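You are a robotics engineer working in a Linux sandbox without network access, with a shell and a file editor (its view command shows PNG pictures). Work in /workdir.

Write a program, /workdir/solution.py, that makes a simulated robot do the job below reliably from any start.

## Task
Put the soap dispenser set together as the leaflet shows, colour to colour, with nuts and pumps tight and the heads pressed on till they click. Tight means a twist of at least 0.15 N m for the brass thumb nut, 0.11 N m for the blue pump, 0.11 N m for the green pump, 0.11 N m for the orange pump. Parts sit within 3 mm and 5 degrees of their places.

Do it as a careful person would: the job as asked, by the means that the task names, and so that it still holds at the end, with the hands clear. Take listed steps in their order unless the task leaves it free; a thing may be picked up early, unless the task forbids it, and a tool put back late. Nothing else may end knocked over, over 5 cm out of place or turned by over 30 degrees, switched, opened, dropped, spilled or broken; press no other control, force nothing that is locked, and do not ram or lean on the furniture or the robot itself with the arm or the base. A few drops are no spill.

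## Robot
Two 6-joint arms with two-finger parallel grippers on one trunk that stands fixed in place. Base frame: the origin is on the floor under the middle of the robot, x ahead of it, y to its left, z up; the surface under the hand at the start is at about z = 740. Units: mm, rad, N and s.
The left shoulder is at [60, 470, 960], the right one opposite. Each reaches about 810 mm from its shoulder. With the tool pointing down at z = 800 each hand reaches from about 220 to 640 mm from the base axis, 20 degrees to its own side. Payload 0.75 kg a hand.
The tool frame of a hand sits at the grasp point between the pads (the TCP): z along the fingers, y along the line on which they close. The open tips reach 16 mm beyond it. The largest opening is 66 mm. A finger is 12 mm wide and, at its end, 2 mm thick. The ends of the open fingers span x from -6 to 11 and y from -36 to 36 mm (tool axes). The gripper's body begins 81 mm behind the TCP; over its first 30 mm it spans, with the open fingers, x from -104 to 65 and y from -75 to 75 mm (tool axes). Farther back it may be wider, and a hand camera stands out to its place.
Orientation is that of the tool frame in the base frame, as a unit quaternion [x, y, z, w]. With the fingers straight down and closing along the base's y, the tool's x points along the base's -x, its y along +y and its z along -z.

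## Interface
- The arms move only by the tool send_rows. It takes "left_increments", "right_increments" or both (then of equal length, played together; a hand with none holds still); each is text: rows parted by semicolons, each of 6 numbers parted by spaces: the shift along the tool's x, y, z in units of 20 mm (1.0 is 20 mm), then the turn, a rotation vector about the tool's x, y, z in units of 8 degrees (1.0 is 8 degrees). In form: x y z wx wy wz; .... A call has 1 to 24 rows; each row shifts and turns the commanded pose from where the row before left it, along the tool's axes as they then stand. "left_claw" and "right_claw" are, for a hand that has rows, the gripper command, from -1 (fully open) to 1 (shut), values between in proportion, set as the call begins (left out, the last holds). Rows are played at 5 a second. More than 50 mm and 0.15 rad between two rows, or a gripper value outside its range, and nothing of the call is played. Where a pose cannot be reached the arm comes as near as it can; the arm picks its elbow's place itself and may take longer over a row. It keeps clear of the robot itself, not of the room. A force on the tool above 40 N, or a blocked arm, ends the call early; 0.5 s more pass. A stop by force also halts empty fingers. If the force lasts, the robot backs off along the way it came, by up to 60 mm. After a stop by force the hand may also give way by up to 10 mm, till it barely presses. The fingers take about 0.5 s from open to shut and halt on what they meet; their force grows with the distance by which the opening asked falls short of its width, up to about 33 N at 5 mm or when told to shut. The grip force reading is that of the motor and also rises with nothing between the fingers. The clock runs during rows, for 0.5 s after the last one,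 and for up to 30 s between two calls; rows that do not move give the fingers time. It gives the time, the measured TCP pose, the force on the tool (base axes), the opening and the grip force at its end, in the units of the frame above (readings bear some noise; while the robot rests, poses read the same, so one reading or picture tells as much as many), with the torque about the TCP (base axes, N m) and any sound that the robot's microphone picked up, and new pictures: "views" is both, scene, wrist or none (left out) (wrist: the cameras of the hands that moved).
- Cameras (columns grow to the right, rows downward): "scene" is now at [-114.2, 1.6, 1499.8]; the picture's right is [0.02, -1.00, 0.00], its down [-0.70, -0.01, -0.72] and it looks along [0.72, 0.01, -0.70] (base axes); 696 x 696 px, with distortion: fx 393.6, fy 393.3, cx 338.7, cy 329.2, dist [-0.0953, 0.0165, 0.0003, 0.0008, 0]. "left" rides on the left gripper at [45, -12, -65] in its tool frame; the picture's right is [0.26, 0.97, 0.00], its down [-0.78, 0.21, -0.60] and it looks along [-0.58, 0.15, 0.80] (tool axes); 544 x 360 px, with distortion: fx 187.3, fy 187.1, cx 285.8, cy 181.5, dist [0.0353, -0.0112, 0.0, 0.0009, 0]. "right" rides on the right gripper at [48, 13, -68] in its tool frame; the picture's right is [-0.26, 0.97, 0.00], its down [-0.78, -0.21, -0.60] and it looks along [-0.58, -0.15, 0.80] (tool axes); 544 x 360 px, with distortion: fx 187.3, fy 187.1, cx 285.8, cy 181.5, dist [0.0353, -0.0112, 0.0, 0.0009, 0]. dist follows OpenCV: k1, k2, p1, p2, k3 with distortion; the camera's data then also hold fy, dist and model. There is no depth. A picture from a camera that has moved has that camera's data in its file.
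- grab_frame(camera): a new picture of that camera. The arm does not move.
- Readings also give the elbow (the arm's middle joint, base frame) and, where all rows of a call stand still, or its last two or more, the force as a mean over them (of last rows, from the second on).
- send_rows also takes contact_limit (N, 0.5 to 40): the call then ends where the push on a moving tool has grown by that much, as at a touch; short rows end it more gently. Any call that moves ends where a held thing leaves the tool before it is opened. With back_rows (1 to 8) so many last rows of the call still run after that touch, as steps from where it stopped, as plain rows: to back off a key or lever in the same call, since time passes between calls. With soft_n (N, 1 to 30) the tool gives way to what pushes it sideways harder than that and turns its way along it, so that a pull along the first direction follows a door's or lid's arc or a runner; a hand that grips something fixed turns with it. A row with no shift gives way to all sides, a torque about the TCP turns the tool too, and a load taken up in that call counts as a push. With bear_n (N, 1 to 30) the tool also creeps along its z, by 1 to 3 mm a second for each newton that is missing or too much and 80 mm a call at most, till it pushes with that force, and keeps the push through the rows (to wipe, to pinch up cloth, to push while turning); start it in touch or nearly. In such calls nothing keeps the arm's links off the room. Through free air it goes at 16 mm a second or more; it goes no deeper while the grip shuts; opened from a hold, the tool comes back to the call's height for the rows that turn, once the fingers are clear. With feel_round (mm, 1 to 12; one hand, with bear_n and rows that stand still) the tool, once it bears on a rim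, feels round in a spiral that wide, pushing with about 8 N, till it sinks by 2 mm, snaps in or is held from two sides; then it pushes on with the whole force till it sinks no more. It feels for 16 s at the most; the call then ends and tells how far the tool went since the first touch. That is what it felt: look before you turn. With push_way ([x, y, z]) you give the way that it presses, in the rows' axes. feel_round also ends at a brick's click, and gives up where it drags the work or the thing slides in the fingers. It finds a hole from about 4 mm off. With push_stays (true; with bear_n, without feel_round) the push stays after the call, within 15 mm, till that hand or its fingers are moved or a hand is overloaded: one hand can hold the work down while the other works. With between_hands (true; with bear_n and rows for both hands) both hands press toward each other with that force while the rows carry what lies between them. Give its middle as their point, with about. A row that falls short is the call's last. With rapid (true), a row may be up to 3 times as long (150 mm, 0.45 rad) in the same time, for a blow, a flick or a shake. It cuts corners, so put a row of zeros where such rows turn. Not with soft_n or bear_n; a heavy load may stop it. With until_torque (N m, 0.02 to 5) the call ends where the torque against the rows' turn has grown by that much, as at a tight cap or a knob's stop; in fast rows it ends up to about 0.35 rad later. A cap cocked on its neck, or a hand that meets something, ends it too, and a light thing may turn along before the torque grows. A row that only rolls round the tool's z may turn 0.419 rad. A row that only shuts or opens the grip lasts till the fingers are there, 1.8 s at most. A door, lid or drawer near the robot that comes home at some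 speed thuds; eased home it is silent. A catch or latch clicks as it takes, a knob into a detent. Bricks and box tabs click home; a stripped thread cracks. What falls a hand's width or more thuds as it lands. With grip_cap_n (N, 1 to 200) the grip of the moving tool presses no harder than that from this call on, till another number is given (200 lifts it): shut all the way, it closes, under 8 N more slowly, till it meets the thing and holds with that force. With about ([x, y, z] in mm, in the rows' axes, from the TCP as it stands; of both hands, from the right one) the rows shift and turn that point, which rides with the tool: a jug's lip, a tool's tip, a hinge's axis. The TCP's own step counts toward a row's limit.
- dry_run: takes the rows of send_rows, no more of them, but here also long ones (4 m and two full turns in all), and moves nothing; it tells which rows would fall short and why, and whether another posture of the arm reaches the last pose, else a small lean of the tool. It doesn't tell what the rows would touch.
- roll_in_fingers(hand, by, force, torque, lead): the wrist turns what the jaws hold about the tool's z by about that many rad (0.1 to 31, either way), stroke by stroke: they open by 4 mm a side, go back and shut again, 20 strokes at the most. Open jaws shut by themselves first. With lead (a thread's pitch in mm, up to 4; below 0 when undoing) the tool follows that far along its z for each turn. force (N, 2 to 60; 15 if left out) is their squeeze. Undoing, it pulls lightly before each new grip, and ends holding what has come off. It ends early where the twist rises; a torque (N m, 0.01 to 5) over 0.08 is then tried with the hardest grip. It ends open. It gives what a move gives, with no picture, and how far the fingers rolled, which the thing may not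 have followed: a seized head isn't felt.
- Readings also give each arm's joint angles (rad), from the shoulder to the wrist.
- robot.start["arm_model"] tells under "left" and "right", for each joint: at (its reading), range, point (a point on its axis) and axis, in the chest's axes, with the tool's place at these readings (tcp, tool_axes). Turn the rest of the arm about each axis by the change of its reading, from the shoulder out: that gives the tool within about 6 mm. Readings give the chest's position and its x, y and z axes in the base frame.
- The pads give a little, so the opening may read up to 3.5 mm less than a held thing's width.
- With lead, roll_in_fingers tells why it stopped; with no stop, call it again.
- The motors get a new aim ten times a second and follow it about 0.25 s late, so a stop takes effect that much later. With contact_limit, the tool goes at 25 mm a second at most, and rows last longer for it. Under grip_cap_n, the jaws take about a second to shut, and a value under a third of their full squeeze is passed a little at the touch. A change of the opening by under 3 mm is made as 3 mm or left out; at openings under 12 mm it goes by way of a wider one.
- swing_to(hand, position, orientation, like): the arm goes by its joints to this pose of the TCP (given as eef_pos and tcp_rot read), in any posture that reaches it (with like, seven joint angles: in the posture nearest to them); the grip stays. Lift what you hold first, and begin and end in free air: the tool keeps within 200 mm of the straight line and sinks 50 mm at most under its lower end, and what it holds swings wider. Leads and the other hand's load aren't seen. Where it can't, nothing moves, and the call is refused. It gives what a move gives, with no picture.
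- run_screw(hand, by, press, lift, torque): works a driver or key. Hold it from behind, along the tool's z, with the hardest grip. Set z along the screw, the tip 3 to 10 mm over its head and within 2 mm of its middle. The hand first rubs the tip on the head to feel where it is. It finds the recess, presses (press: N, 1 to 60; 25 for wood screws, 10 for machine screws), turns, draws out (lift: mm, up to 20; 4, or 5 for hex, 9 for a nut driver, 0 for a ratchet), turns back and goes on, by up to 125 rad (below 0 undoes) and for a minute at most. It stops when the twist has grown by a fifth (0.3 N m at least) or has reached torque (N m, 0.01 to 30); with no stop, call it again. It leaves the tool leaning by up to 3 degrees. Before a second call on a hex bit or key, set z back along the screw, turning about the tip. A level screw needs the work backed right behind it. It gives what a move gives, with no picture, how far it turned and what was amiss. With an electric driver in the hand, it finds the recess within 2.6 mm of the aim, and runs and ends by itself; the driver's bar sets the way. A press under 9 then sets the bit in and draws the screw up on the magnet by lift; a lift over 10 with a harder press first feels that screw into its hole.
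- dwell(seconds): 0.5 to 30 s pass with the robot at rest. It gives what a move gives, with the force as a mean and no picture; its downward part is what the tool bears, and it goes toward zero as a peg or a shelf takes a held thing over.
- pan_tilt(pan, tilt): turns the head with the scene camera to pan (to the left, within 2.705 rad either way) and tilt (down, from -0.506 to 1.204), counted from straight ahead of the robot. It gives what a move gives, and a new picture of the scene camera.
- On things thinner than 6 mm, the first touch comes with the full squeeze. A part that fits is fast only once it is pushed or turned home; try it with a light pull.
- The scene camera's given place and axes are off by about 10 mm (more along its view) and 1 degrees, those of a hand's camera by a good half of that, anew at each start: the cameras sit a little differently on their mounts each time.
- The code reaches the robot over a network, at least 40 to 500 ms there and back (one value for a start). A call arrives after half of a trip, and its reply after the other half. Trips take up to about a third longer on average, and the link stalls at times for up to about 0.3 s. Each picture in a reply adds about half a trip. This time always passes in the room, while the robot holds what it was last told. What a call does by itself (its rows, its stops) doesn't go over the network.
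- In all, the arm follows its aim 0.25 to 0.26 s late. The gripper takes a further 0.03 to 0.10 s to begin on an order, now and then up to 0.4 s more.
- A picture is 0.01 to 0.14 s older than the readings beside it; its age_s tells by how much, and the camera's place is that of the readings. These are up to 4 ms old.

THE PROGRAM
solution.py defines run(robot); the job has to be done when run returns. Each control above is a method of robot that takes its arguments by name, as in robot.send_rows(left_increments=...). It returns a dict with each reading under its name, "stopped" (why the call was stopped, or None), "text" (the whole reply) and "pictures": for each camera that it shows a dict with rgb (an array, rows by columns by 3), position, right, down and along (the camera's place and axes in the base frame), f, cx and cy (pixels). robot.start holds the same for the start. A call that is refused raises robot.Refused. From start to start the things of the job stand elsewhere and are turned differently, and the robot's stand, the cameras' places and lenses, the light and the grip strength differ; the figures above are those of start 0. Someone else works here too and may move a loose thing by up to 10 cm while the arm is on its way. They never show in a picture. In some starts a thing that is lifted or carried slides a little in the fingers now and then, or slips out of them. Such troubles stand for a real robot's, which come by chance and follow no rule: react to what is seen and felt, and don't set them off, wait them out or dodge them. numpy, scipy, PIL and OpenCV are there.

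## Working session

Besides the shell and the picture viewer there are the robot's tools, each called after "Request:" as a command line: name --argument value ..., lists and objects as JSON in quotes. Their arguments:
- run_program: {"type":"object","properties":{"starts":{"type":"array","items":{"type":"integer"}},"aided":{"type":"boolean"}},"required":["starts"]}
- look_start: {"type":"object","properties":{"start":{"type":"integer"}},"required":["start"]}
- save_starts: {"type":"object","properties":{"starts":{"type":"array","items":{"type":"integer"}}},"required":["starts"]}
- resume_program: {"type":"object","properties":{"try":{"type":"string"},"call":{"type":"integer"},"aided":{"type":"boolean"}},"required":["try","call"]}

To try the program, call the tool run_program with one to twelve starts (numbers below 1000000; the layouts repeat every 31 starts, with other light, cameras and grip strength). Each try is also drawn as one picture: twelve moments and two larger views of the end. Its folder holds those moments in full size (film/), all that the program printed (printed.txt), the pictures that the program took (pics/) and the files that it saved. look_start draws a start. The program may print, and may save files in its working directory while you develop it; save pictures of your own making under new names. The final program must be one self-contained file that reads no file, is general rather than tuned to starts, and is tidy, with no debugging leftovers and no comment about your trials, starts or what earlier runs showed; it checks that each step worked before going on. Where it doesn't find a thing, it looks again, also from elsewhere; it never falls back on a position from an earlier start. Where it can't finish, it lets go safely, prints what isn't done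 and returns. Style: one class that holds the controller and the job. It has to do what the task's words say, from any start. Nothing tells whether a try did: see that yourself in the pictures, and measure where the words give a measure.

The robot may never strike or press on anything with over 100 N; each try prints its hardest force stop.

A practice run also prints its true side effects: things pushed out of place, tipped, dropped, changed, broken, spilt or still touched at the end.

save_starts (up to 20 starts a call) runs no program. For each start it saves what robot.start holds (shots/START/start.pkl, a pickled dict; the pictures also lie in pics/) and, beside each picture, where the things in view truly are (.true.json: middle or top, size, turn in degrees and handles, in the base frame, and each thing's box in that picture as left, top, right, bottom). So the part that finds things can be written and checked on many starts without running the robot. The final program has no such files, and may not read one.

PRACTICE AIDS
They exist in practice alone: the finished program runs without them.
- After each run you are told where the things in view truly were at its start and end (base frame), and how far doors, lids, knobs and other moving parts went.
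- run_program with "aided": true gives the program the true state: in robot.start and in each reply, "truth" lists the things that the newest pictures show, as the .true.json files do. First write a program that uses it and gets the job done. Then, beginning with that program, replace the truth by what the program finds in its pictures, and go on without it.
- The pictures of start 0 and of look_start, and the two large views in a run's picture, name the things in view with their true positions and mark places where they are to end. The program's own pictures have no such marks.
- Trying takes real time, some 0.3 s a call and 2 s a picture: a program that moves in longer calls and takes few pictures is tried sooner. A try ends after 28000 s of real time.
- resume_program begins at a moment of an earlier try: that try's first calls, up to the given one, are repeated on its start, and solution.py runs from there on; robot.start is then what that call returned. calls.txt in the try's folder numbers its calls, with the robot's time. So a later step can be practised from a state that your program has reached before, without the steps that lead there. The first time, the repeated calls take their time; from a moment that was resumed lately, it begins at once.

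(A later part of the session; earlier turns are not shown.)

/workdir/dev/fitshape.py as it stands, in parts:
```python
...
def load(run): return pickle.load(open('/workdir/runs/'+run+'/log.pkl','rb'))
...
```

```bash
cd /workdir && cat src/a_geom.py src/b_shapes.py
```

```text
"""Puts the soap dispenser set together with two arms.

The hands first calibrate their joints and cameras on the stand and survey the
table. Every part is then found again from close by, gripped, measured in the
fingers and fitted, in the leaflet's order: bottles, neck bar, nuts, pumps and
heads. Each step is checked by sight or touch before the next one begins.

Lengths are in mm, angles in rad unless a name says degrees. A pose is a 4 x 4
matrix in the base frame.
"""
from functools import lru_cache
from types import SimpleNamespace as Record

import cv2
import numpy as np
from scipy.ndimage import map_coordinates
from scipy.optimize import least_squares
from scipy.spatial import ConvexHull
from scipy.spatial.transform import Rotation

# ---------------------------------------------------------------- geometry

UP = np.array([0.0, 0.0, 1.0])


def rot_x(a):
    c, s = np.cos(a), np.sin(a)
    return np.array([[1, 0, 0], [0, c, -s], [0, s, c]])


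def rot_y(a):
    c, s = np.cos(a), np.sin(a)
    return np.array([[c, 0, s], [0, 1, 0], [-s, 0, c]])


def rot_z(a):
    c, s = np.cos(a), np.sin(a)
    return np.array([[c, -s, 0], [s, c, 0], [0, 0, 1]])


def pose(rotation=None, position=(0, 0, 0)):
    T = np.eye(4)
    if rotation is not None:
        T[:3, :3] = rotation
    T[:3, 3] = position
    return T


def inverse(T):
    return pose(T[:3, :3].T, -T[:3, :3].T @ T[:3, 3])


def apply(T, points):
    return np.asarray(points, float) @ T[:3, :3].T + T[:3, 3]


def shifted(T, by):
    return pose(T[:3, :3], T[:3, 3] + by)


def to_pose(v):
    """The pose of a shift and a rotation vector."""
    return pose(cv2.Rodrigues(np.array(v[3:6], float))[0], v[:3])


def to_vector(T):
    return np.r_[T[:3, 3], Rotation.from_matrix(T[:3, :3]).as_rotvec()]


def nudged(T, v):
    """T shifted and turned about its own origin, both in base axes."""
    return pose(to_pose(v)[:3, :3] @ T[:3, :3], T[:3, 3] + v[:3])


def turned_about(T, point, angle):
    """T turned about the vertical through a point."""
    return pose(rot_z(angle), point - rot_z(angle) @ point) @ T


def between(A, B, share):
    turn = to_vector(inverse(A) @ B)[3:] * share
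    return pose(A[:3, :3] @ to_pose(np.r_[0, 0, 0, turn])[:3, :3],
                A[:3, 3] + share * (B[:3, 3] - A[:3, 3]))


def straight(A, B, step):
    """Poses from A (left out) to B, about a step apart."""
    move = to_vector(inverse(A) @ B)
    count = int(max(np.linalg.norm(move[:3]), 200 * np.linalg.norm(move[3:])) / step) + 1
    return [between(A, B, k / count) for k in range(1, count + 1)]


def unit(v):
    return v / (np.linalg.norm(v, axis=-1, keepdims=True) + 1e-12)


def wrap(angle, period=2 * np.pi):
    return (angle + period / 2) % period - period / 2


def heading(T):
    return np.arctan2(T[1, 0], T[0, 0])


def lean(T):
    """Degrees between a pose's z axis and the vertical."""
    return np.degrees(np.arccos(np.clip(T[2, 2], -1, 1)))


def tool_axes(azimuth, tilt, roll=0.0):
    """A tool that points down, tilted toward an azimuth and rolled about its z."""
    return rot_z(azimuth) @ rot_y(np.pi - tilt) @ rot_z(roll)


# -------------------------------------------------------------- kinematics

HANDS = ("left", "right")
OTHER = {"left": "right", "right": "left"}
MIRROR = {"left": -1.0, "right": 1.0}
SHOULDER = {"left": np.array([60.0, 470, 960]), "right": np.array([60.0, -470, 960])}
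UPPER_ARM = np.array([60.0, 0, 300])
FOREARM, HAND_LENGTH = 300.0, 199.7
JOINT_LOW = np.array([-3.0, -1.7, 0.36, -2.95, -1.75, -2.97])
JOINT_HIGH = np.array([3.0, 1.17, 2.9, 2.95, 2.1, 2.97])


def links(hand, q):
    """Axes of the arm's links, with the elbow's and the wrist's place."""
    s = MIRROR[hand]
    waist = rot_z(s * q[0])
    upper = waist @ rot_y(q[1])
    fore = upper @ rot_y(q[2])
    rolled = fore @ rot_z(s * q[3])
    bent = rolled @ rot_y(q[4])
    elbow = SHOULDER[hand] + upper @ UPPER_ARM
    return (upper, fore, rolled, bent, bent @ rot_z(s * q[5])), elbow, elbow + FOREARM * fore[:, 2]


def forward(hand, q):
    axes, _, wrist = links(hand, q)
    return pose(axes[4], wrist + HAND_LENGTH * axes[4][:, 2])


def joint_lines(hand, q):
    """A point on each joint's axis, and its direction."""
    (upper, fore, rolled, bent, _), elbow, wrist = links(hand, q)
    s = MIRROR[hand]
    return (np.array([SHOULDER[hand], SHOULDER[hand], elbow, wrist, wrist, wrist]),
            np.array([s * UP, upper[:, 1], upper[:, 1], s * fore[:, 2], rolled[:, 1], s * bent[:, 2]]))


def jacobian(hand, q, point):
    places, axes = joint_lines(hand, q)
    return np.vstack([np.cross(axes, point - places).T, axes.T])


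def gravity_torque(hand, q):
    """N m that the arm's own weight puts on each joint."""
    (upper, fore, _, bent, tool), elbow, wrist = links(hand, q)
    places, axes = joint_lines(hand, q)
    torque = np.zeros(6)
    for joints, mass, centre in ((2, 0.79, SHOULDER[hand] + upper @ [21, 0, 206]),
                                 (3, 0.32, elbow + 106 * fore[:, 2]),
                                 (4, 0.41, elbow + 251 * fore[:, 2]),
                                 (5, 0.12, wrist + 47 * bent[:, 2]),
                                 (6, 0.60, wrist + tool @ [-22, 0, 120])):
        arm = centre - places[:joints]
        torque[:joints] += 0.00981 * mass * (axes[:joints, 1] * arm[:, 0] - axes[:joints, 0] * arm[:, 1])
    return torque


def postures(hand, poses):
    """Joint angles for many tool poses, shaped (pose, wrist flip, joint); NaN where out of reach."""
    s, upper = MIRROR[hand], np.linalg.norm(UPPER_ARM)
    R = poses[:, :3, :3]
    wrist = poses[:, :3, 3] - HAND_LENGTH * R[:, :, 2] - SHOULDER[hand]
    azimuth = np.arctan2(wrist[:, 1], wrist[:, 0])
    cosine = ((wrist ** 2).sum(1) - upper ** 2 - FOREARM ** 2) / (2 * upper * FOREARM)
    bend = np.arccos(np.clip(cosine, -1, 1))
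    pitch = (np.arctan2(np.hypot(wrist[:, 0], wrist[:, 1]), wrist[:, 2])
             - np.arctan2(FOREARM * np.sin(bend), upper + FOREARM * np.cos(bend)))
    kink = np.arctan2(UPPER_ARM[0], UPPER_ARM[2])
    ca, sa, cp, sp = np.cos(azimuth), np.sin(azimuth), np.cos(pitch + bend), np.sin(pitch + bend)
    M = np.array([[ca * cp, sa * cp, -sp], [-sa, ca, 0 * sa], [ca * sp, sa * sp, cp]]).transpose(2, 0, 1) @ R
    q = np.stack([np.stack([s * azimuth, pitch - kink, bend + kink,
                            s * np.arctan2(f * M[:, 1, 2], f * M[:, 0, 2]),
                            f * np.arccos(np.clip(M[:, 2, 2], -1, 1)),
                            s * np.arctan2(f * M[:, 2, 1], -f * M[:, 2, 0])], 1) for f in (1, -1)], 1)
    q[((q < JOINT_LOW) | (q > JOINT_HIGH)).any(2)] = np.nan
    return q


# ------------------------------------------------------------ convex pieces

def convex(points, colour):
    """A convex piece: corners, face planes, and edges with the faces on either side."""
    points = np.asarray(points, float)
    hull = ConvexHull(points)
    face, k = np.nonzero(hull.neighbors > np.arange(len(hull.neighbors))[:, None])
    near, far = hull.equations[face], hull.equations[hull.neighbors[face, k]]
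    sharp = (near[:, :3] * far[:, :3]).sum(1) < 0.99999
    corners = points[hull.vertices]
    centre = (corners.min(0) + corners.max(0)) / 2
    return Record(corners=corners, colour=colour, planes=np.unique(hull.equations.round(5), axis=0),
                  start=points[hull.simplices[face, (k + 1) % 3]][sharp],
                  end=points[hull.simplices[face, (k + 2) % 3]][sharp],
                  near=near[sharp], far=far[sharp], centre=centre, half=corners.max(0) - centre, round=False,
                  radius=np.linalg.norm(corners - centre, axis=1).max())


def box(x, y, z, colour):
    return convex([(a, b, c) for a in x for b in y for c in z], colour)


def ring(rx, ry, z, centre=(0, 0), sides=24):
    a = np.arange(sides) * 2 * np.pi / sides
    return np.c_[centre[0] + rx * np.cos(a), centre[1] + ry * np.sin(a), np.full(sides, float(z))]


def lathe(profile, colour, centre=(0, 0), sides=24):
    """A piece about the z axis from rows of (z, radius) or (z, x radius, y radius)."""
    grow = 2 / (1 + np.cos(np.pi / sides))
    piece = convex(np.vstack([ring(grow * row[1], grow * row[-1], row[0], centre, sides)
                              for row in profile]), colour)
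    piece.round = True
    return piece


def along_edges(start, end, spacing):
    """Points along line segments, with the number of the segment that each lies on."""
    length = np.linalg.norm(end - start, axis=1)
    reach = np.r_[0, np.cumsum(length)]
    at = np.arange(spacing / 2, reach[-1], spacing)
    index = np.searchsorted(reach, at) - 1
    share = (at - reach[index]) / length[index]
    return start[index] + share[:, None] * (end - start)[index], index


def distance_to(piece, points):
    """How far points lie outside the box, or for a round piece the cylinder, that holds a piece."""
    off = np.abs(points - piece.centre)
    if piece.round:
        squeeze = piece.half[0] / piece.half[1]
        beyond = np.stack([np.hypot(off[:, 0], off[:, 1] * squeeze) - piece.half[0], off[:, 2] - piece.half[2]])
    else:
        beyond = (off - piece.half).T
    return np.sqrt((np.maximum(beyond, 0) ** 2).sum(0)) + np.minimum(beyond.max(0), 0)


def pierces(piece, eye, points, limit=1.0, margin=0.0):
    """Which rays from the eye to the points meet the piece before that share of their length."""
    rays = points - eye
    hit = np.zeros(len(points), bool)
    near = np.linalg.norm(np.cross(unit(rays), piece.centre - eye), axis=1) < piece.radius + abs(margin)
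    if near.any():
        slope = rays[near] @ piece.planes[:, :3].T + 1e-12
        t = (margin - piece.planes[:, :3] @ eye - piece.planes[:, 3]) / slope
        enter, leave = np.where(slope < 0, t, 0).max(1), np.where(slope > 0, t, np.inf).min(1)
        hit[near] = (enter < leave) & (enter < limit)
    return hit


# ------------------------------------------------------ the set and the hand

TABLE = 740.0
COLOURS = ("blue", "green", "orange")
WELLS = {"blue": 85.0, "green": 0.0, "orange": -85.0}
POSTS = (143.0, -143.0)
WELL_FLOOR, POST_TOP, STUD_TOP = 10.0, 107.0, 125.5
NECK_TOP = WELL_FLOOR + 120


def shape(kind, colour, pieces, holes=()):
    corners = np.vstack([piece.corners for piece in pieces])
    return Record(kind=kind, colour=colour, pieces=pieces, holes=holes, corners=corners,
                  low=corners.min(0), high=corners.max(0))


def bottle_shape(colour):
    return shape("bottle", colour, [
        lathe([(0, 23.3, 34.5), (58, 23.3, 34.5), (72, 21.5, 28.5)], colour, sides=32),
        lathe([(72, 21.5, 28.5), (84, 17, 21)], colour),
        lathe([(84, 17, 21), (96, 11.5, 11.5)], colour),
        lathe([(96, 11), (120, 11)], colour)])


def pump_shape(colour):
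    return shape("pump", colour, [
        lathe([(0, 15), (18, 15)], colour), lathe([(18, 7.5), (26, 7.5)], colour, sides=16),
        lathe([(26, 4), (38, 4)], "white", sides=16), lathe([(-30, 2), (-18.6, 6), (0, 6)], "white", sides=16),
        lathe([(-98, 2), (-30, 2)], "white", sides=12)])


def head_shape(colour):
    spout = [(x, side * half, z) for x, half in ((8, 7.3), (35.5, 3)) for side in (1, -1) for z in (15, 21.5)]
    return shape("head", colour, [lathe([(13, 13), (21.3, 13), (23, 11.2)], colour),
                                  lathe([(0, 8), (13, 8)], colour, sides=16), convex(spout, colour)])


BOTTLES = {colour: bottle_shape(colour) for colour in COLOURS}
PUMPS = {colour: pump_shape(colour) for colour in COLOURS}
HEADS = {colour: head_shape(colour) for colour in COLOURS}
NUT = shape("nut", "brass", [lathe([(6, 12), (17, 12)], "brass"), lathe([(0, 7.6), (6, 7.6)], "brass", sides=16)])
STAND = shape("stand", "dark", [box((-42.5, 42.5), (-160, 160), (0, 30), "dark")]
              + [lathe([(30, 6.5), (POST_TOP, 6.5)], "metal", (0, y), 16) for y in POSTS]
              + [lathe([(POST_TOP, 3), (STUD_TOP, 3)], "metal", (0, y), 12) for y in POSTS])
BAR = shape("bar", "metal", [box((-21, 21), (-158, 158), (0, 6), "metal")],
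            [(0, y, 6, 13) for y in WELLS.values()] + [(0, y, 6, 3.5) for y in POSTS])
REST = shape("rest", "wood", [box((-30, 30), (y - 6, y + 6), (0, 16), "wood") for y in (110, -110)])
PEG_BOARD = shape("peg board", "wood", [box((-30, 30), (-100, 100), (0, 12), "wood")]
                  + [lathe([(12, 7), (24, 3)], None, (0, y), 8) for y in (-65, 0, 65)])
HOLDER = shape("holder", "metal", [box((-20, 20), (-105, 105), (105, 108), "metal"),
                                   box((-40, 40), (-105, 105), (0, 4), "metal")]
               + [box((-20, 20), (y - 2, y + 2), (4, 105), "metal") for y in (103, -103)],
               [(0, y, 108, 7) for y in (-70, 0, 70)])

PAD = np.array([3.0, 0.0, 10.0])
OPEN = 66.0
MOUNTS = {"left": to_pose([47.8, -12.2, -67.4, -0.544, -0.419, 1.263]),
          "right": to_pose([47.8, 12.7, -68.7, -0.448, -0.583, 1.760])}


def finger_ends(gap):
    """The tapering ends of the fingers, as the hand's camera sees them."""
    corners = [(x, y, z) for z, xs, ys in ((16.5, (0, 6.5), (0.1, 1.8)), (-30, (-18.5, 21), (3.2, 24)))
               for x in xs for y in ys]
    return shape("fingers", "dark", [convex([(x, side * (gap / 2 + y), z) for x, y, z in corners], "dark")
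                                     for side in (1, -1)])


def finger_roots(gap):
    return [box(x, (side * (gap / 2 + 1), side * (gap / 2 + 30)), z, None) for side in (1, -1)
            for x, z in (((10, 37), (-60, -33)), ((-30, 23), (-60, -29)))]


def filled(x, y, z, radius):
    """Balls (x, y, z, radius) that fill a box."""
    axes = [np.linspace(low + radius, high - radius, max(2, int(np.ceil((high - low) / (1.4 * radius)))))
            if high - low > 2 * radius else [(low + high) / 2] for low, high in (x, y, z)]
    return [(a, b, c, 1.15 * radius) for a in axes[0] for b in axes[1] for c in axes[2]]


@lru_cache(maxsize=None)
def hand_balls(gap):
    """The gripper as balls in the tool frame."""
    balls = (filled((-38, 32), (-78, 78), (-101, -72), 14.5) + filled((44, 68), (-26, 26), (-94, -68), 12)
             + filled((-118, -40), (-26, 26), (-141, -90), 18) + filled((-42, 42), (-36, 36), (-150, -100), 24)
             + [(0, 0, -175, 36), (0, 0, -205, 36)])
    finger = filled((-28, 32), (4, 32), (-72, -34), 14)
    for z in (15.2, 12, 8.5, 4.5, 0, -5, -11, -18, -26):
        share = (16.5 - z) / 46.5
        radius = max(1.4, 0.9 + 9.5 * share)
        low, high = -0.5 - 18 * share + radius, 7 + 14 * share - radius
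        finger += [(x, 3.1 * share + radius, z, radius) for x in np.linspace(low, high, 3)]
    return np.array(balls + [(x, side * (gap / 2 + y), z, r) for side in (1, -1) for x, y, z, r in finger])


def part_balls(model):
    """A part as balls in its own frame."""
    balls = []
    for piece in model.pieces:
        radius = max(piece.half.min(), 3.0)
        spans = [np.linspace(-1, 1, int(np.ceil(2 * (half - radius) / radius)) + 1) * (half - radius)
                 if half > radius + 0.5 else [0.0] for half in piece.half]
        grid = np.array([(x, y, z) for x in spans[0] for y in spans[1] for z in spans[2]])
        if piece.round and len(spans[0]) > 1:
            size = np.abs(grid[:, :2]).max(0)
            grid[:, :2] /= np.maximum(np.linalg.norm(grid[:, :2] / size, axis=1), 1)[:, None]
        balls += [(*(piece.centre + point), radius) for point in grid]
    return np.array(balls)
```

```bash
cd /workdir && cat src/c_vision.py src/d_plan.py src/e_motion.py
```

```text
# ----------------------------------------------------------------- pictures

CHROMA = {"blue": (-0.75, -0.25, 1.0), "green": (-0.7, 1.0, -0.3), "orange": (1.0, -0.6, -0.4),
          "brass": (0.4, 0.6, -1.0), "wood": (1.0, 0.0, -1.0), "white": (0.33, 0.33, 0.33),
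          "metal": (0.33, 0.33, 0.33), "dark": (-0.33, -0.33, -0.33)}
HUES = {"blue": (200, 240, 0.45), "green": (105, 165, 0.33), "orange": (8, 29, 0.62),
        "brass": (36, 56, 0.55), "wood": (22, 42, 0.25)}


def new_view(picture, T):
    """A picture with its lens and pose; colours are scaled so that the table is grey 128."""
    rgb = picture["rgb"].astype(np.float32)
    pixels = rgb[::3, ::3].reshape(-1, 3)
    light = pixels.mean(1)
    pixels = pixels[light > 0.7 * np.percentile(light, 85)]
    return Record(rgb=rgb * (128 / np.median(pixels, 0)), T=T, lens=np.array(picture["dist"], float),
                  K=np.array([[picture["f"], 0, picture["cx"]], [0, picture["fy"], picture["cy"]], [0, 0, 1]]),
                  hidden=np.zeros(rgb.shape[:2], np.uint8), layers={})


def layer(view, colour):
    """A picture that is high inside things of a colour."""
    if colour not in view.layers:
        view.layers[colour] = view.rgb @ np.array(CHROMA[colour], np.float32)
    return view.layers[colour]


def colour_mask(view, colour):
    if ("mask", colour) not in view.layers:
        if "hsv" not in view.layers:
            view.layers["hsv"] = cv2.cvtColor(cv2.GaussianBlur(view.rgb, (0, 0), 0.6), cv2.COLOR_RGB2HSV)
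        hue, saturation, value = cv2.split(view.layers["hsv"])
        low, high, vivid = HUES[colour]
        view.layers["mask", colour] = ((hue > low) & (hue < high) & (saturation > vivid)
                                       & (saturation * value > 20)).astype(np.uint8)
    return view.layers["mask", colour]


def project(view, points, T=None):
    """Pixels of points that are given in the frame T (the base frame if left out)."""
    seen = apply(inverse(view.T) if T is None else inverse(view.T) @ T, points)
    return to_pixels(view, seen)


def to_pixels(view, seen):
    depth = np.maximum(seen[..., 2], 1e-2)
    x, y = seen[..., 0] / depth, seen[..., 1] / depth
    k1, k2, p1, p2 = view.lens[:4]
    r = np.minimum(x * x + y * y, 3.6)
    gain = 1 + k1 * r + k2 * r * r + p1 * 2 * np.clip(y, -2, 2) + p2 * 2 * np.clip(x, -2, 2)
    return np.stack([view.K[0, 0] * (x * gain + p2 * r) + view.K[0, 2],
                     view.K[1, 1] * (y * gain + p1 * r) + view.K[1, 2]], -1).clip(-9000, 9000)


def on_level(view, pixel, height):
    """Where the ray through a pixel meets a level plane; None if it looks above it."""
    x, y = cv2.undistortPoints(np.array([[pixel]], float), view.K, view.lens)[0, 0]
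    ray = view.T[:3, :3] @ [x, y, 1]
    scale = (height - view.T[2, 3]) / ray[2]
    return view.T[:3, 3] + scale * ray if scale > 0 else None


def sample(image, pixels, order=1):
    return map_coordinates(image, [pixels[..., 1], pixels[..., 0]], order=order, mode="nearest")


def in_sight(view, pixels, border=3):
    height, width = view.hidden.shape
    return ((pixels > border).all(-1) & (pixels < [width - 1 - border, height - 1 - border]).all(-1)
            & (sample(view.hidden, pixels, 0) == 0))


def paint(image, view, pieces, T, value=1, origin=(0, 0)):
    """Fills the outlines of pieces into an image whose corner lies at a pixel of the view."""
    relative = inverse(view.T) @ T
    for piece in pieces:
        points = piece.corners
        if piece.radius > 25:
            points = np.vstack([points, along_edges(piece.start, piece.end, 4.0)[0]])
        seen = apply(relative, points)
        seen = seen[seen[:, 2] > 3]
        if len(seen) > 2:
            outline = cv2.convexHull(((to_pixels(view, seen) - origin) * 16).astype(np.int32))
            cv2.fillConvexPoly(image, outline, value, shift=4)
    return image


def unobstructed(view, points, blockers, margin=1.0):
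    """Which points of the base frame the camera sees past these things."""
    free = np.ones(len(points), bool)
    for thing in blockers:
        back = inverse(thing.T)
        eye, local = apply(back, view.T[:3, 3]), apply(back, points)
        for piece in thing.shape.pieces:
            free &= ~pierces(piece, eye, local, 0.995, margin)
    return free


def outline(view, shape, T, blockers=(), spacing=2.5):
    """The visible outline of a shape: points in its frame, their outward normals in the picture, colours."""
    eye = apply(inverse(T), view.T[:3, 3])
    found = []
    for piece in shape.pieces:
        rim = (piece.near[:, :3] @ eye + piece.near[:, 3] > 0) != (piece.far[:, :3] @ eye + piece.far[:, 3] > 0)
        if piece.colour is None or not rim.any():
            continue
        step = spacing * max(np.linalg.norm(piece.centre - eye), 60) / view.K[0, 0]
        points, edge = along_edges(piece.start[rim], piece.end[rim], step)
        across = unit(np.cross((piece.end - piece.start)[rim][edge], points - eye))
        across *= np.sign((across * (points - piece.centre)).sum(1))[:, None]
        keep = np.ones(len(points), bool)
        for other in shape.pieces:
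            if other is not piece:
                alike = other.colour == piece.colour
                keep &= ~pierces(other, eye, points, 9.0 if alike else 0.998, 0.3)
        found.append((points[keep], (piece.end - piece.start)[rim][edge][keep], across[keep],
                      np.full(keep.sum(), piece.colour, object)))
    for x, y, z, radius in shape.holes if eye[2] > 0 else ():
        across = ring(1, 1, 0, sides=int(8 + 1.5 * radius))
        found.append(((x, y, z) + radius * across, np.cross(UP, across), across, np.full(len(across), "metal", object)))
    points, tangents, across, colours = (np.concatenate(part) for part in zip(*found))
    pixels = project(view, points, T)
    normals = unit((project(view, points + 0.2 * unit(tangents), T) - pixels) @ [[0, 1], [-1, 0]])
    normals *= np.sign((normals * (project(view, points + 0.2 * across, T) - pixels)).sum(1))[:, None]
    keep = in_sight(view, pixels) & (apply(inverse(view.T) @ T, points)[:, 2] > 10)
    keep[keep] = unobstructed(view, apply(T, points[keep]), blockers)
    return points[keep], pixels[keep], normals[keep], colours[keep]


def match_edges(view, shape, T, reach, blockers=()):
    """Pairs the outline with the nearest fitting edges of the picture, up to reach pixels away."""
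    points, pixels, normals, colours = outline(view, shape, T, blockers)
    steps = np.arange(-reach - 1.5, reach + 1.6, 0.5)
    lines = pixels[:, None] + steps[:, None] * normals[:, None]
    sideways = (normals @ [[0, 1], [-1, 0]])[:, None]
    fall = np.zeros((len(points), len(steps) - 4))
    for colour in set(colours):
        mine = colours == colour
        profile = sum(sample(layer(view, colour), lines[mine] + k * sideways[mine]) for k in (-0.8, 0, 0.8)) / 3
        drop = profile[:, :-4] - profile[:, 4:]
        if colour == "dark":
            drop *= profile[:, :-4] > -75
        fall[mine] = np.abs(drop) if colour == "metal" else drop
    steps = steps[2:-2]
    peak = (fall[:, 1:-1] >= fall[:, :-2]) & (fall[:, 1:-1] > fall[:, 2:])
    best = 1 + np.argmax(peak * fall[:, 1:-1] * (1 - 0.6 * (steps[1:-1] / (reach + 0.5)) ** 2), 1)
    row = np.arange(len(best))
    before, top, after = fall[row, best - 1], fall[row, best], fall[row, best + 1]
    offset = steps[best] + 0.25 * np.clip((before - after) / (before - 2 * top + after - 1e-9), -1, 1)
    edges = pixels + offset[:, None] * normals
    weight = np.clip((top - 5) / 15, 0, 1) * peak[row, best - 1] * in_sight(view, edges)
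    return Record(view=view, points=points, normals=normals, edges=edges, weight=weight,
                  offset=offset, colours=colours)


def edge_gaps(match, relative):
    """Weighted pixel gaps between matched edges and the outline at a pose in the camera's frame."""
    pixels = to_pixels(match.view, apply(relative, match.points))
    return match.weight * ((pixels - match.edges) * match.normals).sum(1)


def robust_fit(gaps, guess, mean, spread, tolerance, rounds=3):
    """Gauss-Newton on pixel gaps with a prior; outliers count less. Gives values and their spread."""
    x = np.array(guess, float)
    for _ in range(rounds):
        r = gaps(x)
        J = np.stack([(gaps(x + 1e-3 * step) - r) / 1e-3 for step in np.diag(spread)], 1)
        w = 1.5 / (1 + (r / tolerance) ** 2) ** 2 / max(tolerance, 0.8) ** 2
        normal = J.T @ (J * w[:, None]) + np.eye(len(x))
        x -= spread * np.linalg.solve(normal, J.T @ (w * r) + (x - mean) / spread)
    return x, spread * np.sqrt(np.diag(np.linalg.inv(normal)))


def fit_shape(views, shape, place, spread, reaches=(6, 4, 3, 2), blockers=()):
    """Fits the pose place(x) of a shape to pictures; x is near zero, within about its spread."""
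    spread = np.array(spread, float)
    x = zero = np.zeros(len(spread))
    for reach in reaches:
        matches = [match_edges(view, shape, place(x), reach, blockers) for view in views]
        backs = [inverse(view.T) for view in views]

        def gaps(values):
            T = place(values)
            return np.concatenate([edge_gaps(m, back @ T) for m, back in zip(matches, backs)])

        x, doubt = robust_fit(gaps, x, zero, spread, 0.35 * reach + 0.3)
    hits = np.concatenate([m.weight * (np.abs(m.offset) < 1.2) for m in matches])
    return Record(T=place(x), x=x, doubt=doubt, support=hits.sum(), share=hits.sum() / max(len(hits), 1))


# ----------------------------------------------------------------- planning

ROBOT_FRONT, ROBOT_DECK = 165.0, 850.0


def clearance(balls, poses, things, floor=TABLE, ample=30.0):
    """For each pose, how far balls that ride on it stay from the table, the robot's deck and the things."""
    points = balls[:, :3] @ poses[:, :3, :3].transpose(0, 2, 1) + poses[:, None, :3, 3]
    radii = balls[:, 3]
    deck = np.maximum(points[..., 0] - ROBOT_FRONT, points[..., 2] - ROBOT_DECK) + 10
    free = np.minimum((np.minimum(points[..., 2] - floor, deck) - radii).min(1), ample)
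    low, high = points.min(1) - radii.max() - ample, points.max(1) + radii.max() + ample
    for thing in things:
        corners = apply(thing.T, thing.shape.corners)
        near = np.flatnonzero((low < corners.max(0)).all(1) & (high > corners.min(0)).all(1) & (free > -4))
        local = apply(inverse(thing.T), points[near])
        outside = np.maximum(thing.shape.low - local, local - thing.shape.high).max(2)
        row, ball = np.nonzero(outside - radii < free[near, None])
        if len(row):
            gaps = np.min([distance_to(piece, local[row, ball]) for piece in thing.shape.pieces], 0)
            np.minimum.at(free, near[row], gaps - radii[ball])
    return free


def grasp(spot, azimuth, tilt, roll, depth=0.0, side=0.0):
    """The tool's pose in a part's frame, from angles in degrees; the pads meet at the spot."""
    axes = rot_z(np.radians(azimuth)) @ rot_x(np.radians(side)) @ tool_axes(0, *np.radians([tilt, roll]))
    return pose(axes, np.array(spot, float) - axes @ (PAD - [0, 0, depth]))


# --------------------------------------------------------------- the program

STIFFNESS = np.array([43.0, 160, 227, 78, 37, 10.4])
SAG = np.array([0, 2.8, 1.6, 8, 7, 0]) / 1000
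FRICTION = np.array([2, 13, 7, 3, 3, 2]) / 1000
ROW_UNITS = np.r_[[20.0] * 3, [np.radians(8)] * 3]


class Setback(Exception):
    """A step did not work out and has to be tried anew."""


class Assembler:
    """Holds the controller, what is known of the table, and the job."""

    def __init__(self, robot):
        self.robot = robot
        self.reading = robot.start
        self.arms = {}
        for hand in HANDS:
            q = self.read_joints(hand)
            self.arms[hand] = Record(offset=np.zeros(6), mount=MOUNTS[hand], aim=q - SAG * gravity_torque(hand, q),
                                     goal=q, drag=np.zeros(6), trim=np.zeros(6), push=np.zeros(6),
                                     held=None, grip=None)
        self.things = {}

    # ---- moving the arms

    def read_joints(self, hand):
        """The motors' angles, refined by the finer reading of the tool's place."""
        q = np.delete(np.array(self.reading[hand + "_joint angles"], float), 2)
        place = forward(hand, q)[:3, 3]
        J = jacobian(hand, q, place)[:3]
        return q + J.T @ np.linalg.solve(J @ J.T + 2e4 * np.eye(3), self.reading[hand + "_eef_pos"] - place)

    def joints(self, hand):
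        return self.read_joints(hand) + self.arms[hand].offset

    def tool(self, hand):
        return forward(hand, self.joints(hand))

    def target(self, hand):
        return forward(hand, self.arms[hand].goal)

    def gap(self, hand):
        return float(self.reading[hand + "_finger_gap"])

    def note(self, reply):
        if "time" in reply:
            self.reading = reply
        return reply

    def command_for(self, hand, q):
        """The motors' aim that brings the soft joints to q, against weight, friction and the wanted push."""
        arm = self.arms[hand]
        torque = jacobian(hand, q, apply(forward(hand, q), PAD)).T @ (arm.push * [0.001, 0.001, 0.001, 1, 1, 1])
        return q - arm.offset - SAG * gravity_torque(hand, q) + arm.drag + arm.trim + torque / STIFFNESS

    def send(self, hand, aims, **options):
        """Plays a list of the motors' aims; a call that is cut short is a setback."""
        arm = self.arms[hand]
        poses = [forward(hand, aim) for aim in [arm.aim] + aims]
        rows = []
        for before, after in zip(poses, poses[1:]):
            step = to_vector(inverse(before) @ after)
            parts = int(max(np.linalg.norm(step[:3]) / 48, np.linalg.norm(step[3:]) / 0.145)) + 1
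            marks = [between(before, after, k / parts) for k in range(parts + 1)]
            rows += [to_vector(inverse(a) @ b) / ROW_UNITS for a, b in zip(marks, marks[1:])]
        arm.aim = aims[-1]
        for first in range(0, len(rows), 24):
            text = "; ".join(" ".join(f"{value:.5f}" for value in row) for row in rows[first:first + 24])
            reply = self.note(self.robot.send_rows(**{hand + "_increments": text}, **options))
            if reply["stopped"] or "out of reach" in reply["text"]:
                arm.aim, arm.goal = self.read_joints(hand), self.joints(hand)
                arm.drag, arm.trim, arm.push = np.zeros(6), np.zeros(6), np.zeros(6)
                raise Setback(f"the {hand} arm stopped: {reply['stopped'] or 'out of reach'}")
        return reply

    def play(self, hand, path, push=None, **options):
        """Moves through joint angles; a push (N and N m, base axes) is given for each of them or for the last."""
        arm = self.arms[hand]
        pushes = arm.push if push is None else np.array(push, float)
        if pushes.ndim == 1:
            pushes = np.linspace(arm.push, pushes, len(path) + 1)[1:]
        aims = []
        for q, arm.push in zip(path, pushes):
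            arm.drag = np.clip(arm.drag + 8 * (q - arm.goal), -FRICTION, FRICTION)
            arm.goal = q
            aims.append(self.command_for(hand, q))
        return self.send(hand, aims, **options)

    def joint_path(self, hand, poses, q=None):
        """Joint angles that follow poses without a jump; None where the arm can't."""
        q = self.arms[hand].goal if q is None else q
        path = []
        for options in postures(hand, np.array(poses)):
            jumps = np.nan_to_num(np.abs(options - q).max(1), nan=9)
            if jumps.min() > 0.6:
                return None
            q = options[jumps.argmin()]
            path.append(q)
        return path

    def follow(self, hand, poses, **options):
        path = self.joint_path(hand, poses)
        if path is None:
            raise Setback(f"the {hand} arm can't follow its way")
        return self.play(hand, path, **options)

    def slide(self, hand, T, step=20.0, **options):
        """Moves the tool along a straight line."""
        return self.follow(hand, straight(self.target(hand), T, step), **options)

    def settle(self, hand, tolerance=1.0, tries=6):
        """Corrects what the soft joints fell short, by their readings."""
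        arm = self.arms[hand]
        for _ in range(tries):
            miss = apply(self.target(hand), PAD) - apply(self.tool(hand), PAD)
            if np.linalg.norm(miss * [1, 1, 0.7]) < tolerance:
                break
            short = arm.goal - self.joints(hand)
            driven = np.abs(arm.drag) > 0.9 * FRICTION
            arm.trim = np.clip(arm.trim + 0.5 * driven * np.clip(short, -0.012, 0.012), -0.03, 0.03)
            arm.drag = np.clip(short / 0.002, -1, 1) * FRICTION
            self.send(hand, [self.command_for(hand, arm.goal)])

    def swing(self, hand, q):
        """Goes by the joints; this also sets the commanded pose anew."""
        arm = self.arms[hand]
        arm.drag, arm.trim = np.clip(8 * (q - self.joints(hand)), -FRICTION, FRICTION), np.zeros(6)
        aim = self.command_for(hand, q)
        T = forward(hand, aim)
        try:
            reply = self.note(self.robot.swing_to(hand=hand, position=T[:3, 3].tolist(), like=np.insert(aim, 2, 0).tolist(),
                                                  orientation=Rotation.from_matrix(T[:3, :3]).as_quat().tolist()))
        except self.robot.Refused as refusal:
            raise Setback(f"the {hand} arm can't swing: {refusal}") from None
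        arm.aim, arm.goal = aim, q
        if reply["stopped"]:
            arm.aim, arm.goal = self.read_joints(hand), self.joints(hand)
            raise Setback(f"the {hand} arm stopped: {reply['stopped']}")

    def set_gap(self, hand, gap, rows=2, **options):
        claw = float(np.clip(1 - 2 * gap / OPEN, -1, 1))
        return self.send(hand, [self.arms[hand].aim] * rows, **{hand + "_claw": claw}, **options)

    def look(self, hand):
        """A new view of a hand's camera, with the fingers blanked out."""
        arm = self.arms[hand]
        view = new_view(self.robot.grab_frame(camera=hand)["pictures"][hand], arm.mount)
        paint(view.hidden, view, finger_ends(self.gap(hand)).pieces + finger_roots(self.gap(hand)), np.eye(4))
        view.hidden = cv2.dilate(view.hidden, np.ones((7, 7), np.uint8))
        view.T = self.tool(hand) @ arm.mount
        return view
```

```bash
cd /workdir && cat dev/lab.py dev/cal.py mk.sh dev/e14.py dev/t1.py dev/sh.py
```

```text
import pickle, time
np.set_printoptions(suppress=True,linewidth=200,precision=1)
class Lab(Assembler):
    """experiment helper: fixed calibration, truth, logging"""
    def __init__(s,robot,start):
        super().__init__(robot); s.log=[]
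        for h in HANDS:
            a=s.arms[h]; a.offset=np.array(CAL[start,h][0]); a.mount=to_pose(CAL[start,h][1]); a.goal=s.joints(h)
    def say(s,h,tag):
        r=s.reading; G=s.target(h); T=s.tool(h); tq=np.array(r[h+'_ft_torque'])
        extra=[l for l in r['text'].split('\n') if not l.startswith(('left_','right_','chest','head pan','time','left joints','right joints'))]
        print('%5.1f'%r['time'],h[0],tag,apply(T,PAD),'e',apply(T,PAD)-apply(G,PAD),np.degrees(Rotation.from_matrix(T[:3,:3]@G[:3,:3].T).as_rotvec()),'F',np.array(r[h+'_wrist_force']),'Tz %.2f'%tq[2],'gap',r[h+'_finger_gap'],r[h+'_finger_force'],r['stopped'] or '',*extra)
    def go(s,h,T):
        q=postures(h,T[None])[0]; d=np.nan_to_num(np.abs(q-s.arms[h].goal).sum(1)+5*(q[:,4]<0),nan=99)
        if d.min()>98: raise RuntimeError('no ik %s'%T[:3,3])
        s.swing(h,q[d.argmin()])
    def shot(s,h,tag,show=()):
        r=s.robot.grab_frame(camera=h); p=r['pictures'][h]
        if h in HANDS: p['T']=s.tool(h)@s.arms[h].mount
        s.log.append(dict(tag=tag,pictures={h:p},truth=r.get('truth'),gap={k:s.gap(k) for k in HANDS},mount={k:s.arms[k].mount for k in HANDS},tool={k:s.tool(k) for k in HANDS}))
        for t in r.get('truth') or []:
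            if any(n in t['name'] for n in show): print('      ',t['name'],t['centre'],t['yaw'],t['tilt'],{k:v for k,v in t.items() if k not in('name','centre','yaw','tilt','size','foot_top_z','box')} or '')
        return r.get('truth')
    def save(s): pickle.dump(s.log,open('log.pkl','wb'))
def at(p,az,tilt,roll=0):
    R=tool_axes(*np.radians([az,tilt,roll])); return pose(R,np.array(p,float)-R@PAD)
def azof(h,p): return np.degrees(np.arctan2(p[1]-SHOULDER[h][1],p[0]-60))
def up(T,d): return shifted(T,[0,0,d])
L,R='left','right'
def from_truth(t):
    n=t['name']; c=np.array(t['centre'],float); yaw=np.radians(t['yaw']); tilt=np.radians(t['tilt']); col=n.split()[0]
    flat=lambda sh,z:Record(shape=sh,T=pose(rot_z(yaw+np.pi/2),[c[0],c[1],c[2]-z]))
    if n=='dispenser stand': return flat(STAND,63)
    if n=='neck bar': return flat(BAR,3)
    if n=='bar rest': return flat(REST,8)
    if n=='peg board': return flat(PEG_BOARD,12)
    if n=='pump holder': return flat(HOLDER,54)
    if 'bottle' in n: return flat(BOTTLES[col],60)
    if 'nut' in n: return flat(NUT,8.5)
    if 'head' in n:
        Rm=rot_z(yaw-np.pi/2)@rot_x(tilt); return Record(shape=HEADS[col],T=pose(Rm,c-Rm@[11.5,0,11.5]))
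    if 'pump' in n:
        Rm=rot_z(yaw)@rot_y(-tilt); return Record(shape=PUMPS[col],T=pose(Rm,c+30*Rm[:,2]))
def world(truth): return {t['name']+(str(i) if 'nut' in t['name'] else ''):from_truth(t) for i,t in enumerate(truth) if from_truth(t)}
CAL={(2, 'left'): ([0.01424, 0.00331, -0.00462, -0.04458, 0.01064, 0.0307], [50.85174, -9.47526, -67.33751, -0.53817, -0.42028, 1.26222]), (2, 'right'): ([0.00712, -0.00635, 0.00437, -0.0144, -0.00917, -0.02183], [39.90605, 9.77195, -62.18018, -0.44446, -0.57816, 1.76152]), (3, 'left'): ([-0.00719, -0.00688, 0.01393, 0.02224, -0.02641, 0.0163], [46.94228, -15.52648, -72.21745, -0.55214, -0.41248, 1.26426]), (3, 'right'): ([-0.00638, -0.0087, 0.0112, 0.0182, -0.03288, -0.02069], [47.40795, 19.01844, -67.31453, -0.44794, -0.57754, 1.75972])}
#!/bin/bash
cat src/a_geom.py src/b_shapes.py src/c_vision.py src/d_plan.py src/e_motion.py dev/cal.py dev/lab.py "$@" > solution.py
def where(x,h,name,zmin=700,tag='s'):
    t=x.shot(h,tag); n=[q for q in t if name==q['name'] and q['centre'][2]>zmin]; st=[(q['centre'][:2],q['yaw']) for q in t if 'stand' in q['name']]
    if not n: return None
    n=n[0]; return np.array(n['centre']),n['yaw'],n['tilt'],st
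def run(robot):
    x=Lab(robot,2); h=R; d=np.array([0,0,0.])
    try:
        x.go(L,up(x.tool(L),80)); x.go(L,at([330,400,1050],-10,0))
        ax=np.array([.643,.766,0]); c=np.array([378,-113,755])+39*ax
        G=at(c+d,50,0); x.go(h,up(G,190)); x.set_gap(h,50); x.slide(h,up(G,40)); x.shot(h,'p0'); x.slide(h,G); x.settle(h); x.say(h,'at'); x.set_gap(h,0,3,grip_cap_n=200); x.say(h,'shut')
        x.slide(h,up(G,190)); print(where(x,h,'orange pump',tag='p1'))
        W=at(np.array([469,-35,870+9+98+8])+d,15,90); x.go(h,up(W,20)); x.slide(h,W,8); x.settle(h,1); x.say(h,'over'); print(where(x,h,'orange pump',tag='p2'))
        W=up(W,-95); x.slide(h,W,8); x.settle(h,.7); c=where(x,h,'orange pump',tag='p2'); print(c)
        W=shifted(W,np.r_[(np.array([469,-35,0])-c[0]+apply(x.tool(h),PAD)-apply(W,PAD))[:2],0])
        x.slide(h,W,4); x.settle(h,.7)
        for k in range(1,7):
            x.slide(h,up(W,-6-4*k),1.5); x.say(h,'down'); print(where(x,h,'orange pump',tag='p3'))
            if apply(x.tool(h),PAD)[2]>apply(x.target(h),PAD)[2]+4: break
        x.set_gap(h,50); print(where(x,h,'orange pump',tag='p4'))
        x.slide(h,x.target(h)@pose(None,[0,0,-40])); x.slide(h,up(x.target(h),80)); n=where(x,h,'orange pump',tag='p4'); print(n)
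        c=n[0]+[0,0,39]; tilt=20; hi,lo=47+65,47-65
        x.go(h,up(at(c,hi,tilt),70)); x.slide(h,up(at(c,hi,tilt),25)); x.shot(h,'p5'); x.slide(h,at(c,hi,tilt),8)
        for k in range(12):
            x.settle(h,1.2,2); x.set_gap(h,0,3,grip_cap_n=12); x.say(h,'shut')
            for a,b in ((hi,47),(47,lo)):
                x.follow(h,[at(c,az,tilt) for az in np.linspace(a,b,10)[1:]],push=[0,0,-2,0,0,0]); tz=x.reading[h+'_ft_torque']@x.tool(h)[:3,2]; x.say(h,'  turn tool-z %.2f'%tz)
            x.set_gap(h,42); n=where(x,h,'orange pump',tag='p6'); print(k,n,[(q['centre'],q['yaw']) for q in x.log[-1]['truth'] if 'orange disp' in q['name']])
            c=n[0]+d+[0,0,39]
            if tz<-.2: break
            x.follow(h,[at(c,az,tilt) for az in np.linspace(lo,hi,16)[1:]],push=np.zeros(6))
    finally: x.save()
exec(open('/workdir/solution.py').read())
LG=pickle.load(open('/workdir/runs/018_start2/log.pkl','rb'))
import json,glob
T={}
for f in glob.glob('/workdir/shots/2/pics/*.true.json'):
    for t in json.load(open(f)): T[t['name'],tuple(t['centre'])]=t
W=world(T.values())
for c,y in WELLS.items(): W[c+' dispenser bottle'].T=pose(None,[469,50+y,750])
W['neck bar'].T=pose(None,[469,50,847])
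for name in ('orange pump','blue pump','green pump'):
  P=W[name]; others=[w for k,w in W.items() if k!=name]
  for h in HANDS:
    par=[(a,t,r) for a in range(0,360,10) for t in range(30,150,10) for r in (0,180)]
    Ts=np.array([P.T@grasp((0,0,9),*p) for p in par]); t0=time.time()
    ok=np.isfinite(postures(h,Ts)).all(2).any(1); cl=clearance(hand_balls(44),Ts,others)
    print(name,h,'%.2fs'%(time.time()-t0),[(p,round(c,1)) for p,c,o in zip(par,cl,ok) if o and c>1.5][:14])
import sys,pickle,cv2,numpy as np
# sh.py run tag[:idx,idx] ... -> v/m.png (raw pictures, 2 per row)
L=pickle.load(open('/workdir/runs/'+sys.argv[1]+'/log.pkl','rb')); ims=[]
for a in sys.argv[2:]:
    tag,_,idx=a.partition(':'); P=[p['rgb'] for d in L if d['tag']==tag for p in d['pictures'].values()]
    for i in ([int(k) for k in idx.split(',')] if idx else range(len(P))):
        im=(255*(P[i][...,::-1]/255.)**.75).astype('uint8'); im=cv2.resize(im,(544*5//4,360*5//4),interpolation=cv2.INTER_CUBIC); cv2.putText(im,f'{tag}{i}',(5,14),0,.5,(0,0,255)); ims.append(im)
ims+=[ims[0]*0]*(len(ims)%2)
cv2.imwrite('/workdir/v/m.png',np.vstack([np.hstack(ims[i:i+2]) for i in range(0,len(ims),2)]))
```

```bash
cd /workdir && sed -i "s/for t in json.load(open(f)):/for t in json.load(open(f))['things']:/" dev/t1.py && ./mk.sh && python3 dev/t1.py; python3 -c "
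import json,glob
T={}
for f in glob.glob('/workdir/shots/2/pics/*.true.json'):
    for t in json.load(open(f))['things']: T[t['name'],tuple(t['centre'])]=t
for t in T.values(): print(t['name'],t['centre'],t['yaw'],t['tilt'])
"; ls shots/2/pics
```

```text
orange pump left 0.02s []
orange pump right 0.02s []
blue pump left 0.02s []
blue pump right 0.02s []
green pump left 0.02s [((170, 130, 0), np.float64(6.1)), ((180, 130, 0), np.float64(5.5))]
green pump right 0.01s [((160, 60, 0), np.float64(2.3)), ((160, 60, 180), np.float64(2.2)), ((160, 70, 0), np.float64(2.6)), ((160, 70, 180), np.float64(2.6)), ((160, 80, 0), np.float64(2.4)), ((160, 80, 180), np.float64(2.5)), ((160, 90, 0), np.float64(2.1)), ((160, 90, 180), np.float64(2.2)), ((160, 100, 0), np.float64(2.0)), ((160, 100, 180), np.float64(2.1)), ((160, 110, 0), np.float64(2.0)), ((160, 110, 180), np.float64(2.2)), ((160, 120, 0), np.float64(2.2)), ((160, 130, 0), np.float64(2.6))]
neck bar [313.0, 50.0, 759.0] -90.0 0
blue dispenser bottle [396.0, 351.0, 800.0] 3.0 0
green dispenser bottle [271.0, 261.0, 800.0] -144.0 0
orange dispenser bottle [270.0, 388.0, 800.0] 152.0 0
brass thumb nut [453.0, 451.0, 748.0] -121.0 0
brass thumb nut [612.0, 96.0, 748.0] 17.0 0
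blue pump [545.0, -73.0, 754.0] -104.0 88
blue pump head [264.0, -304.0, 751.0] -155.0 0
green pump [229.0, -151.0, 746.0] 72.0 74
green pump head [408.0, -236.0, 751.0] 3.0 0
orange pump [378.0, -113.0, 755.0] -130.0 89
orange pump head [386.0, 111.0, 751.0] -102.0 0
pump holder [488.0, -270.0, 794.0] -90.0 0
peg board [348.0, -260.0, 752.0] -90.0 0
dispenser stand [468.0, 50.0, 803.0] -90.0 0
bar rest [313.0, 50.0, 748.0] -90.0 0
000_left.json
000_left.png
000_left.true.json
000_right.json
000_right.png
000_right.true.json
000_scene.json
000_scene.png
000_scene.true.json
```

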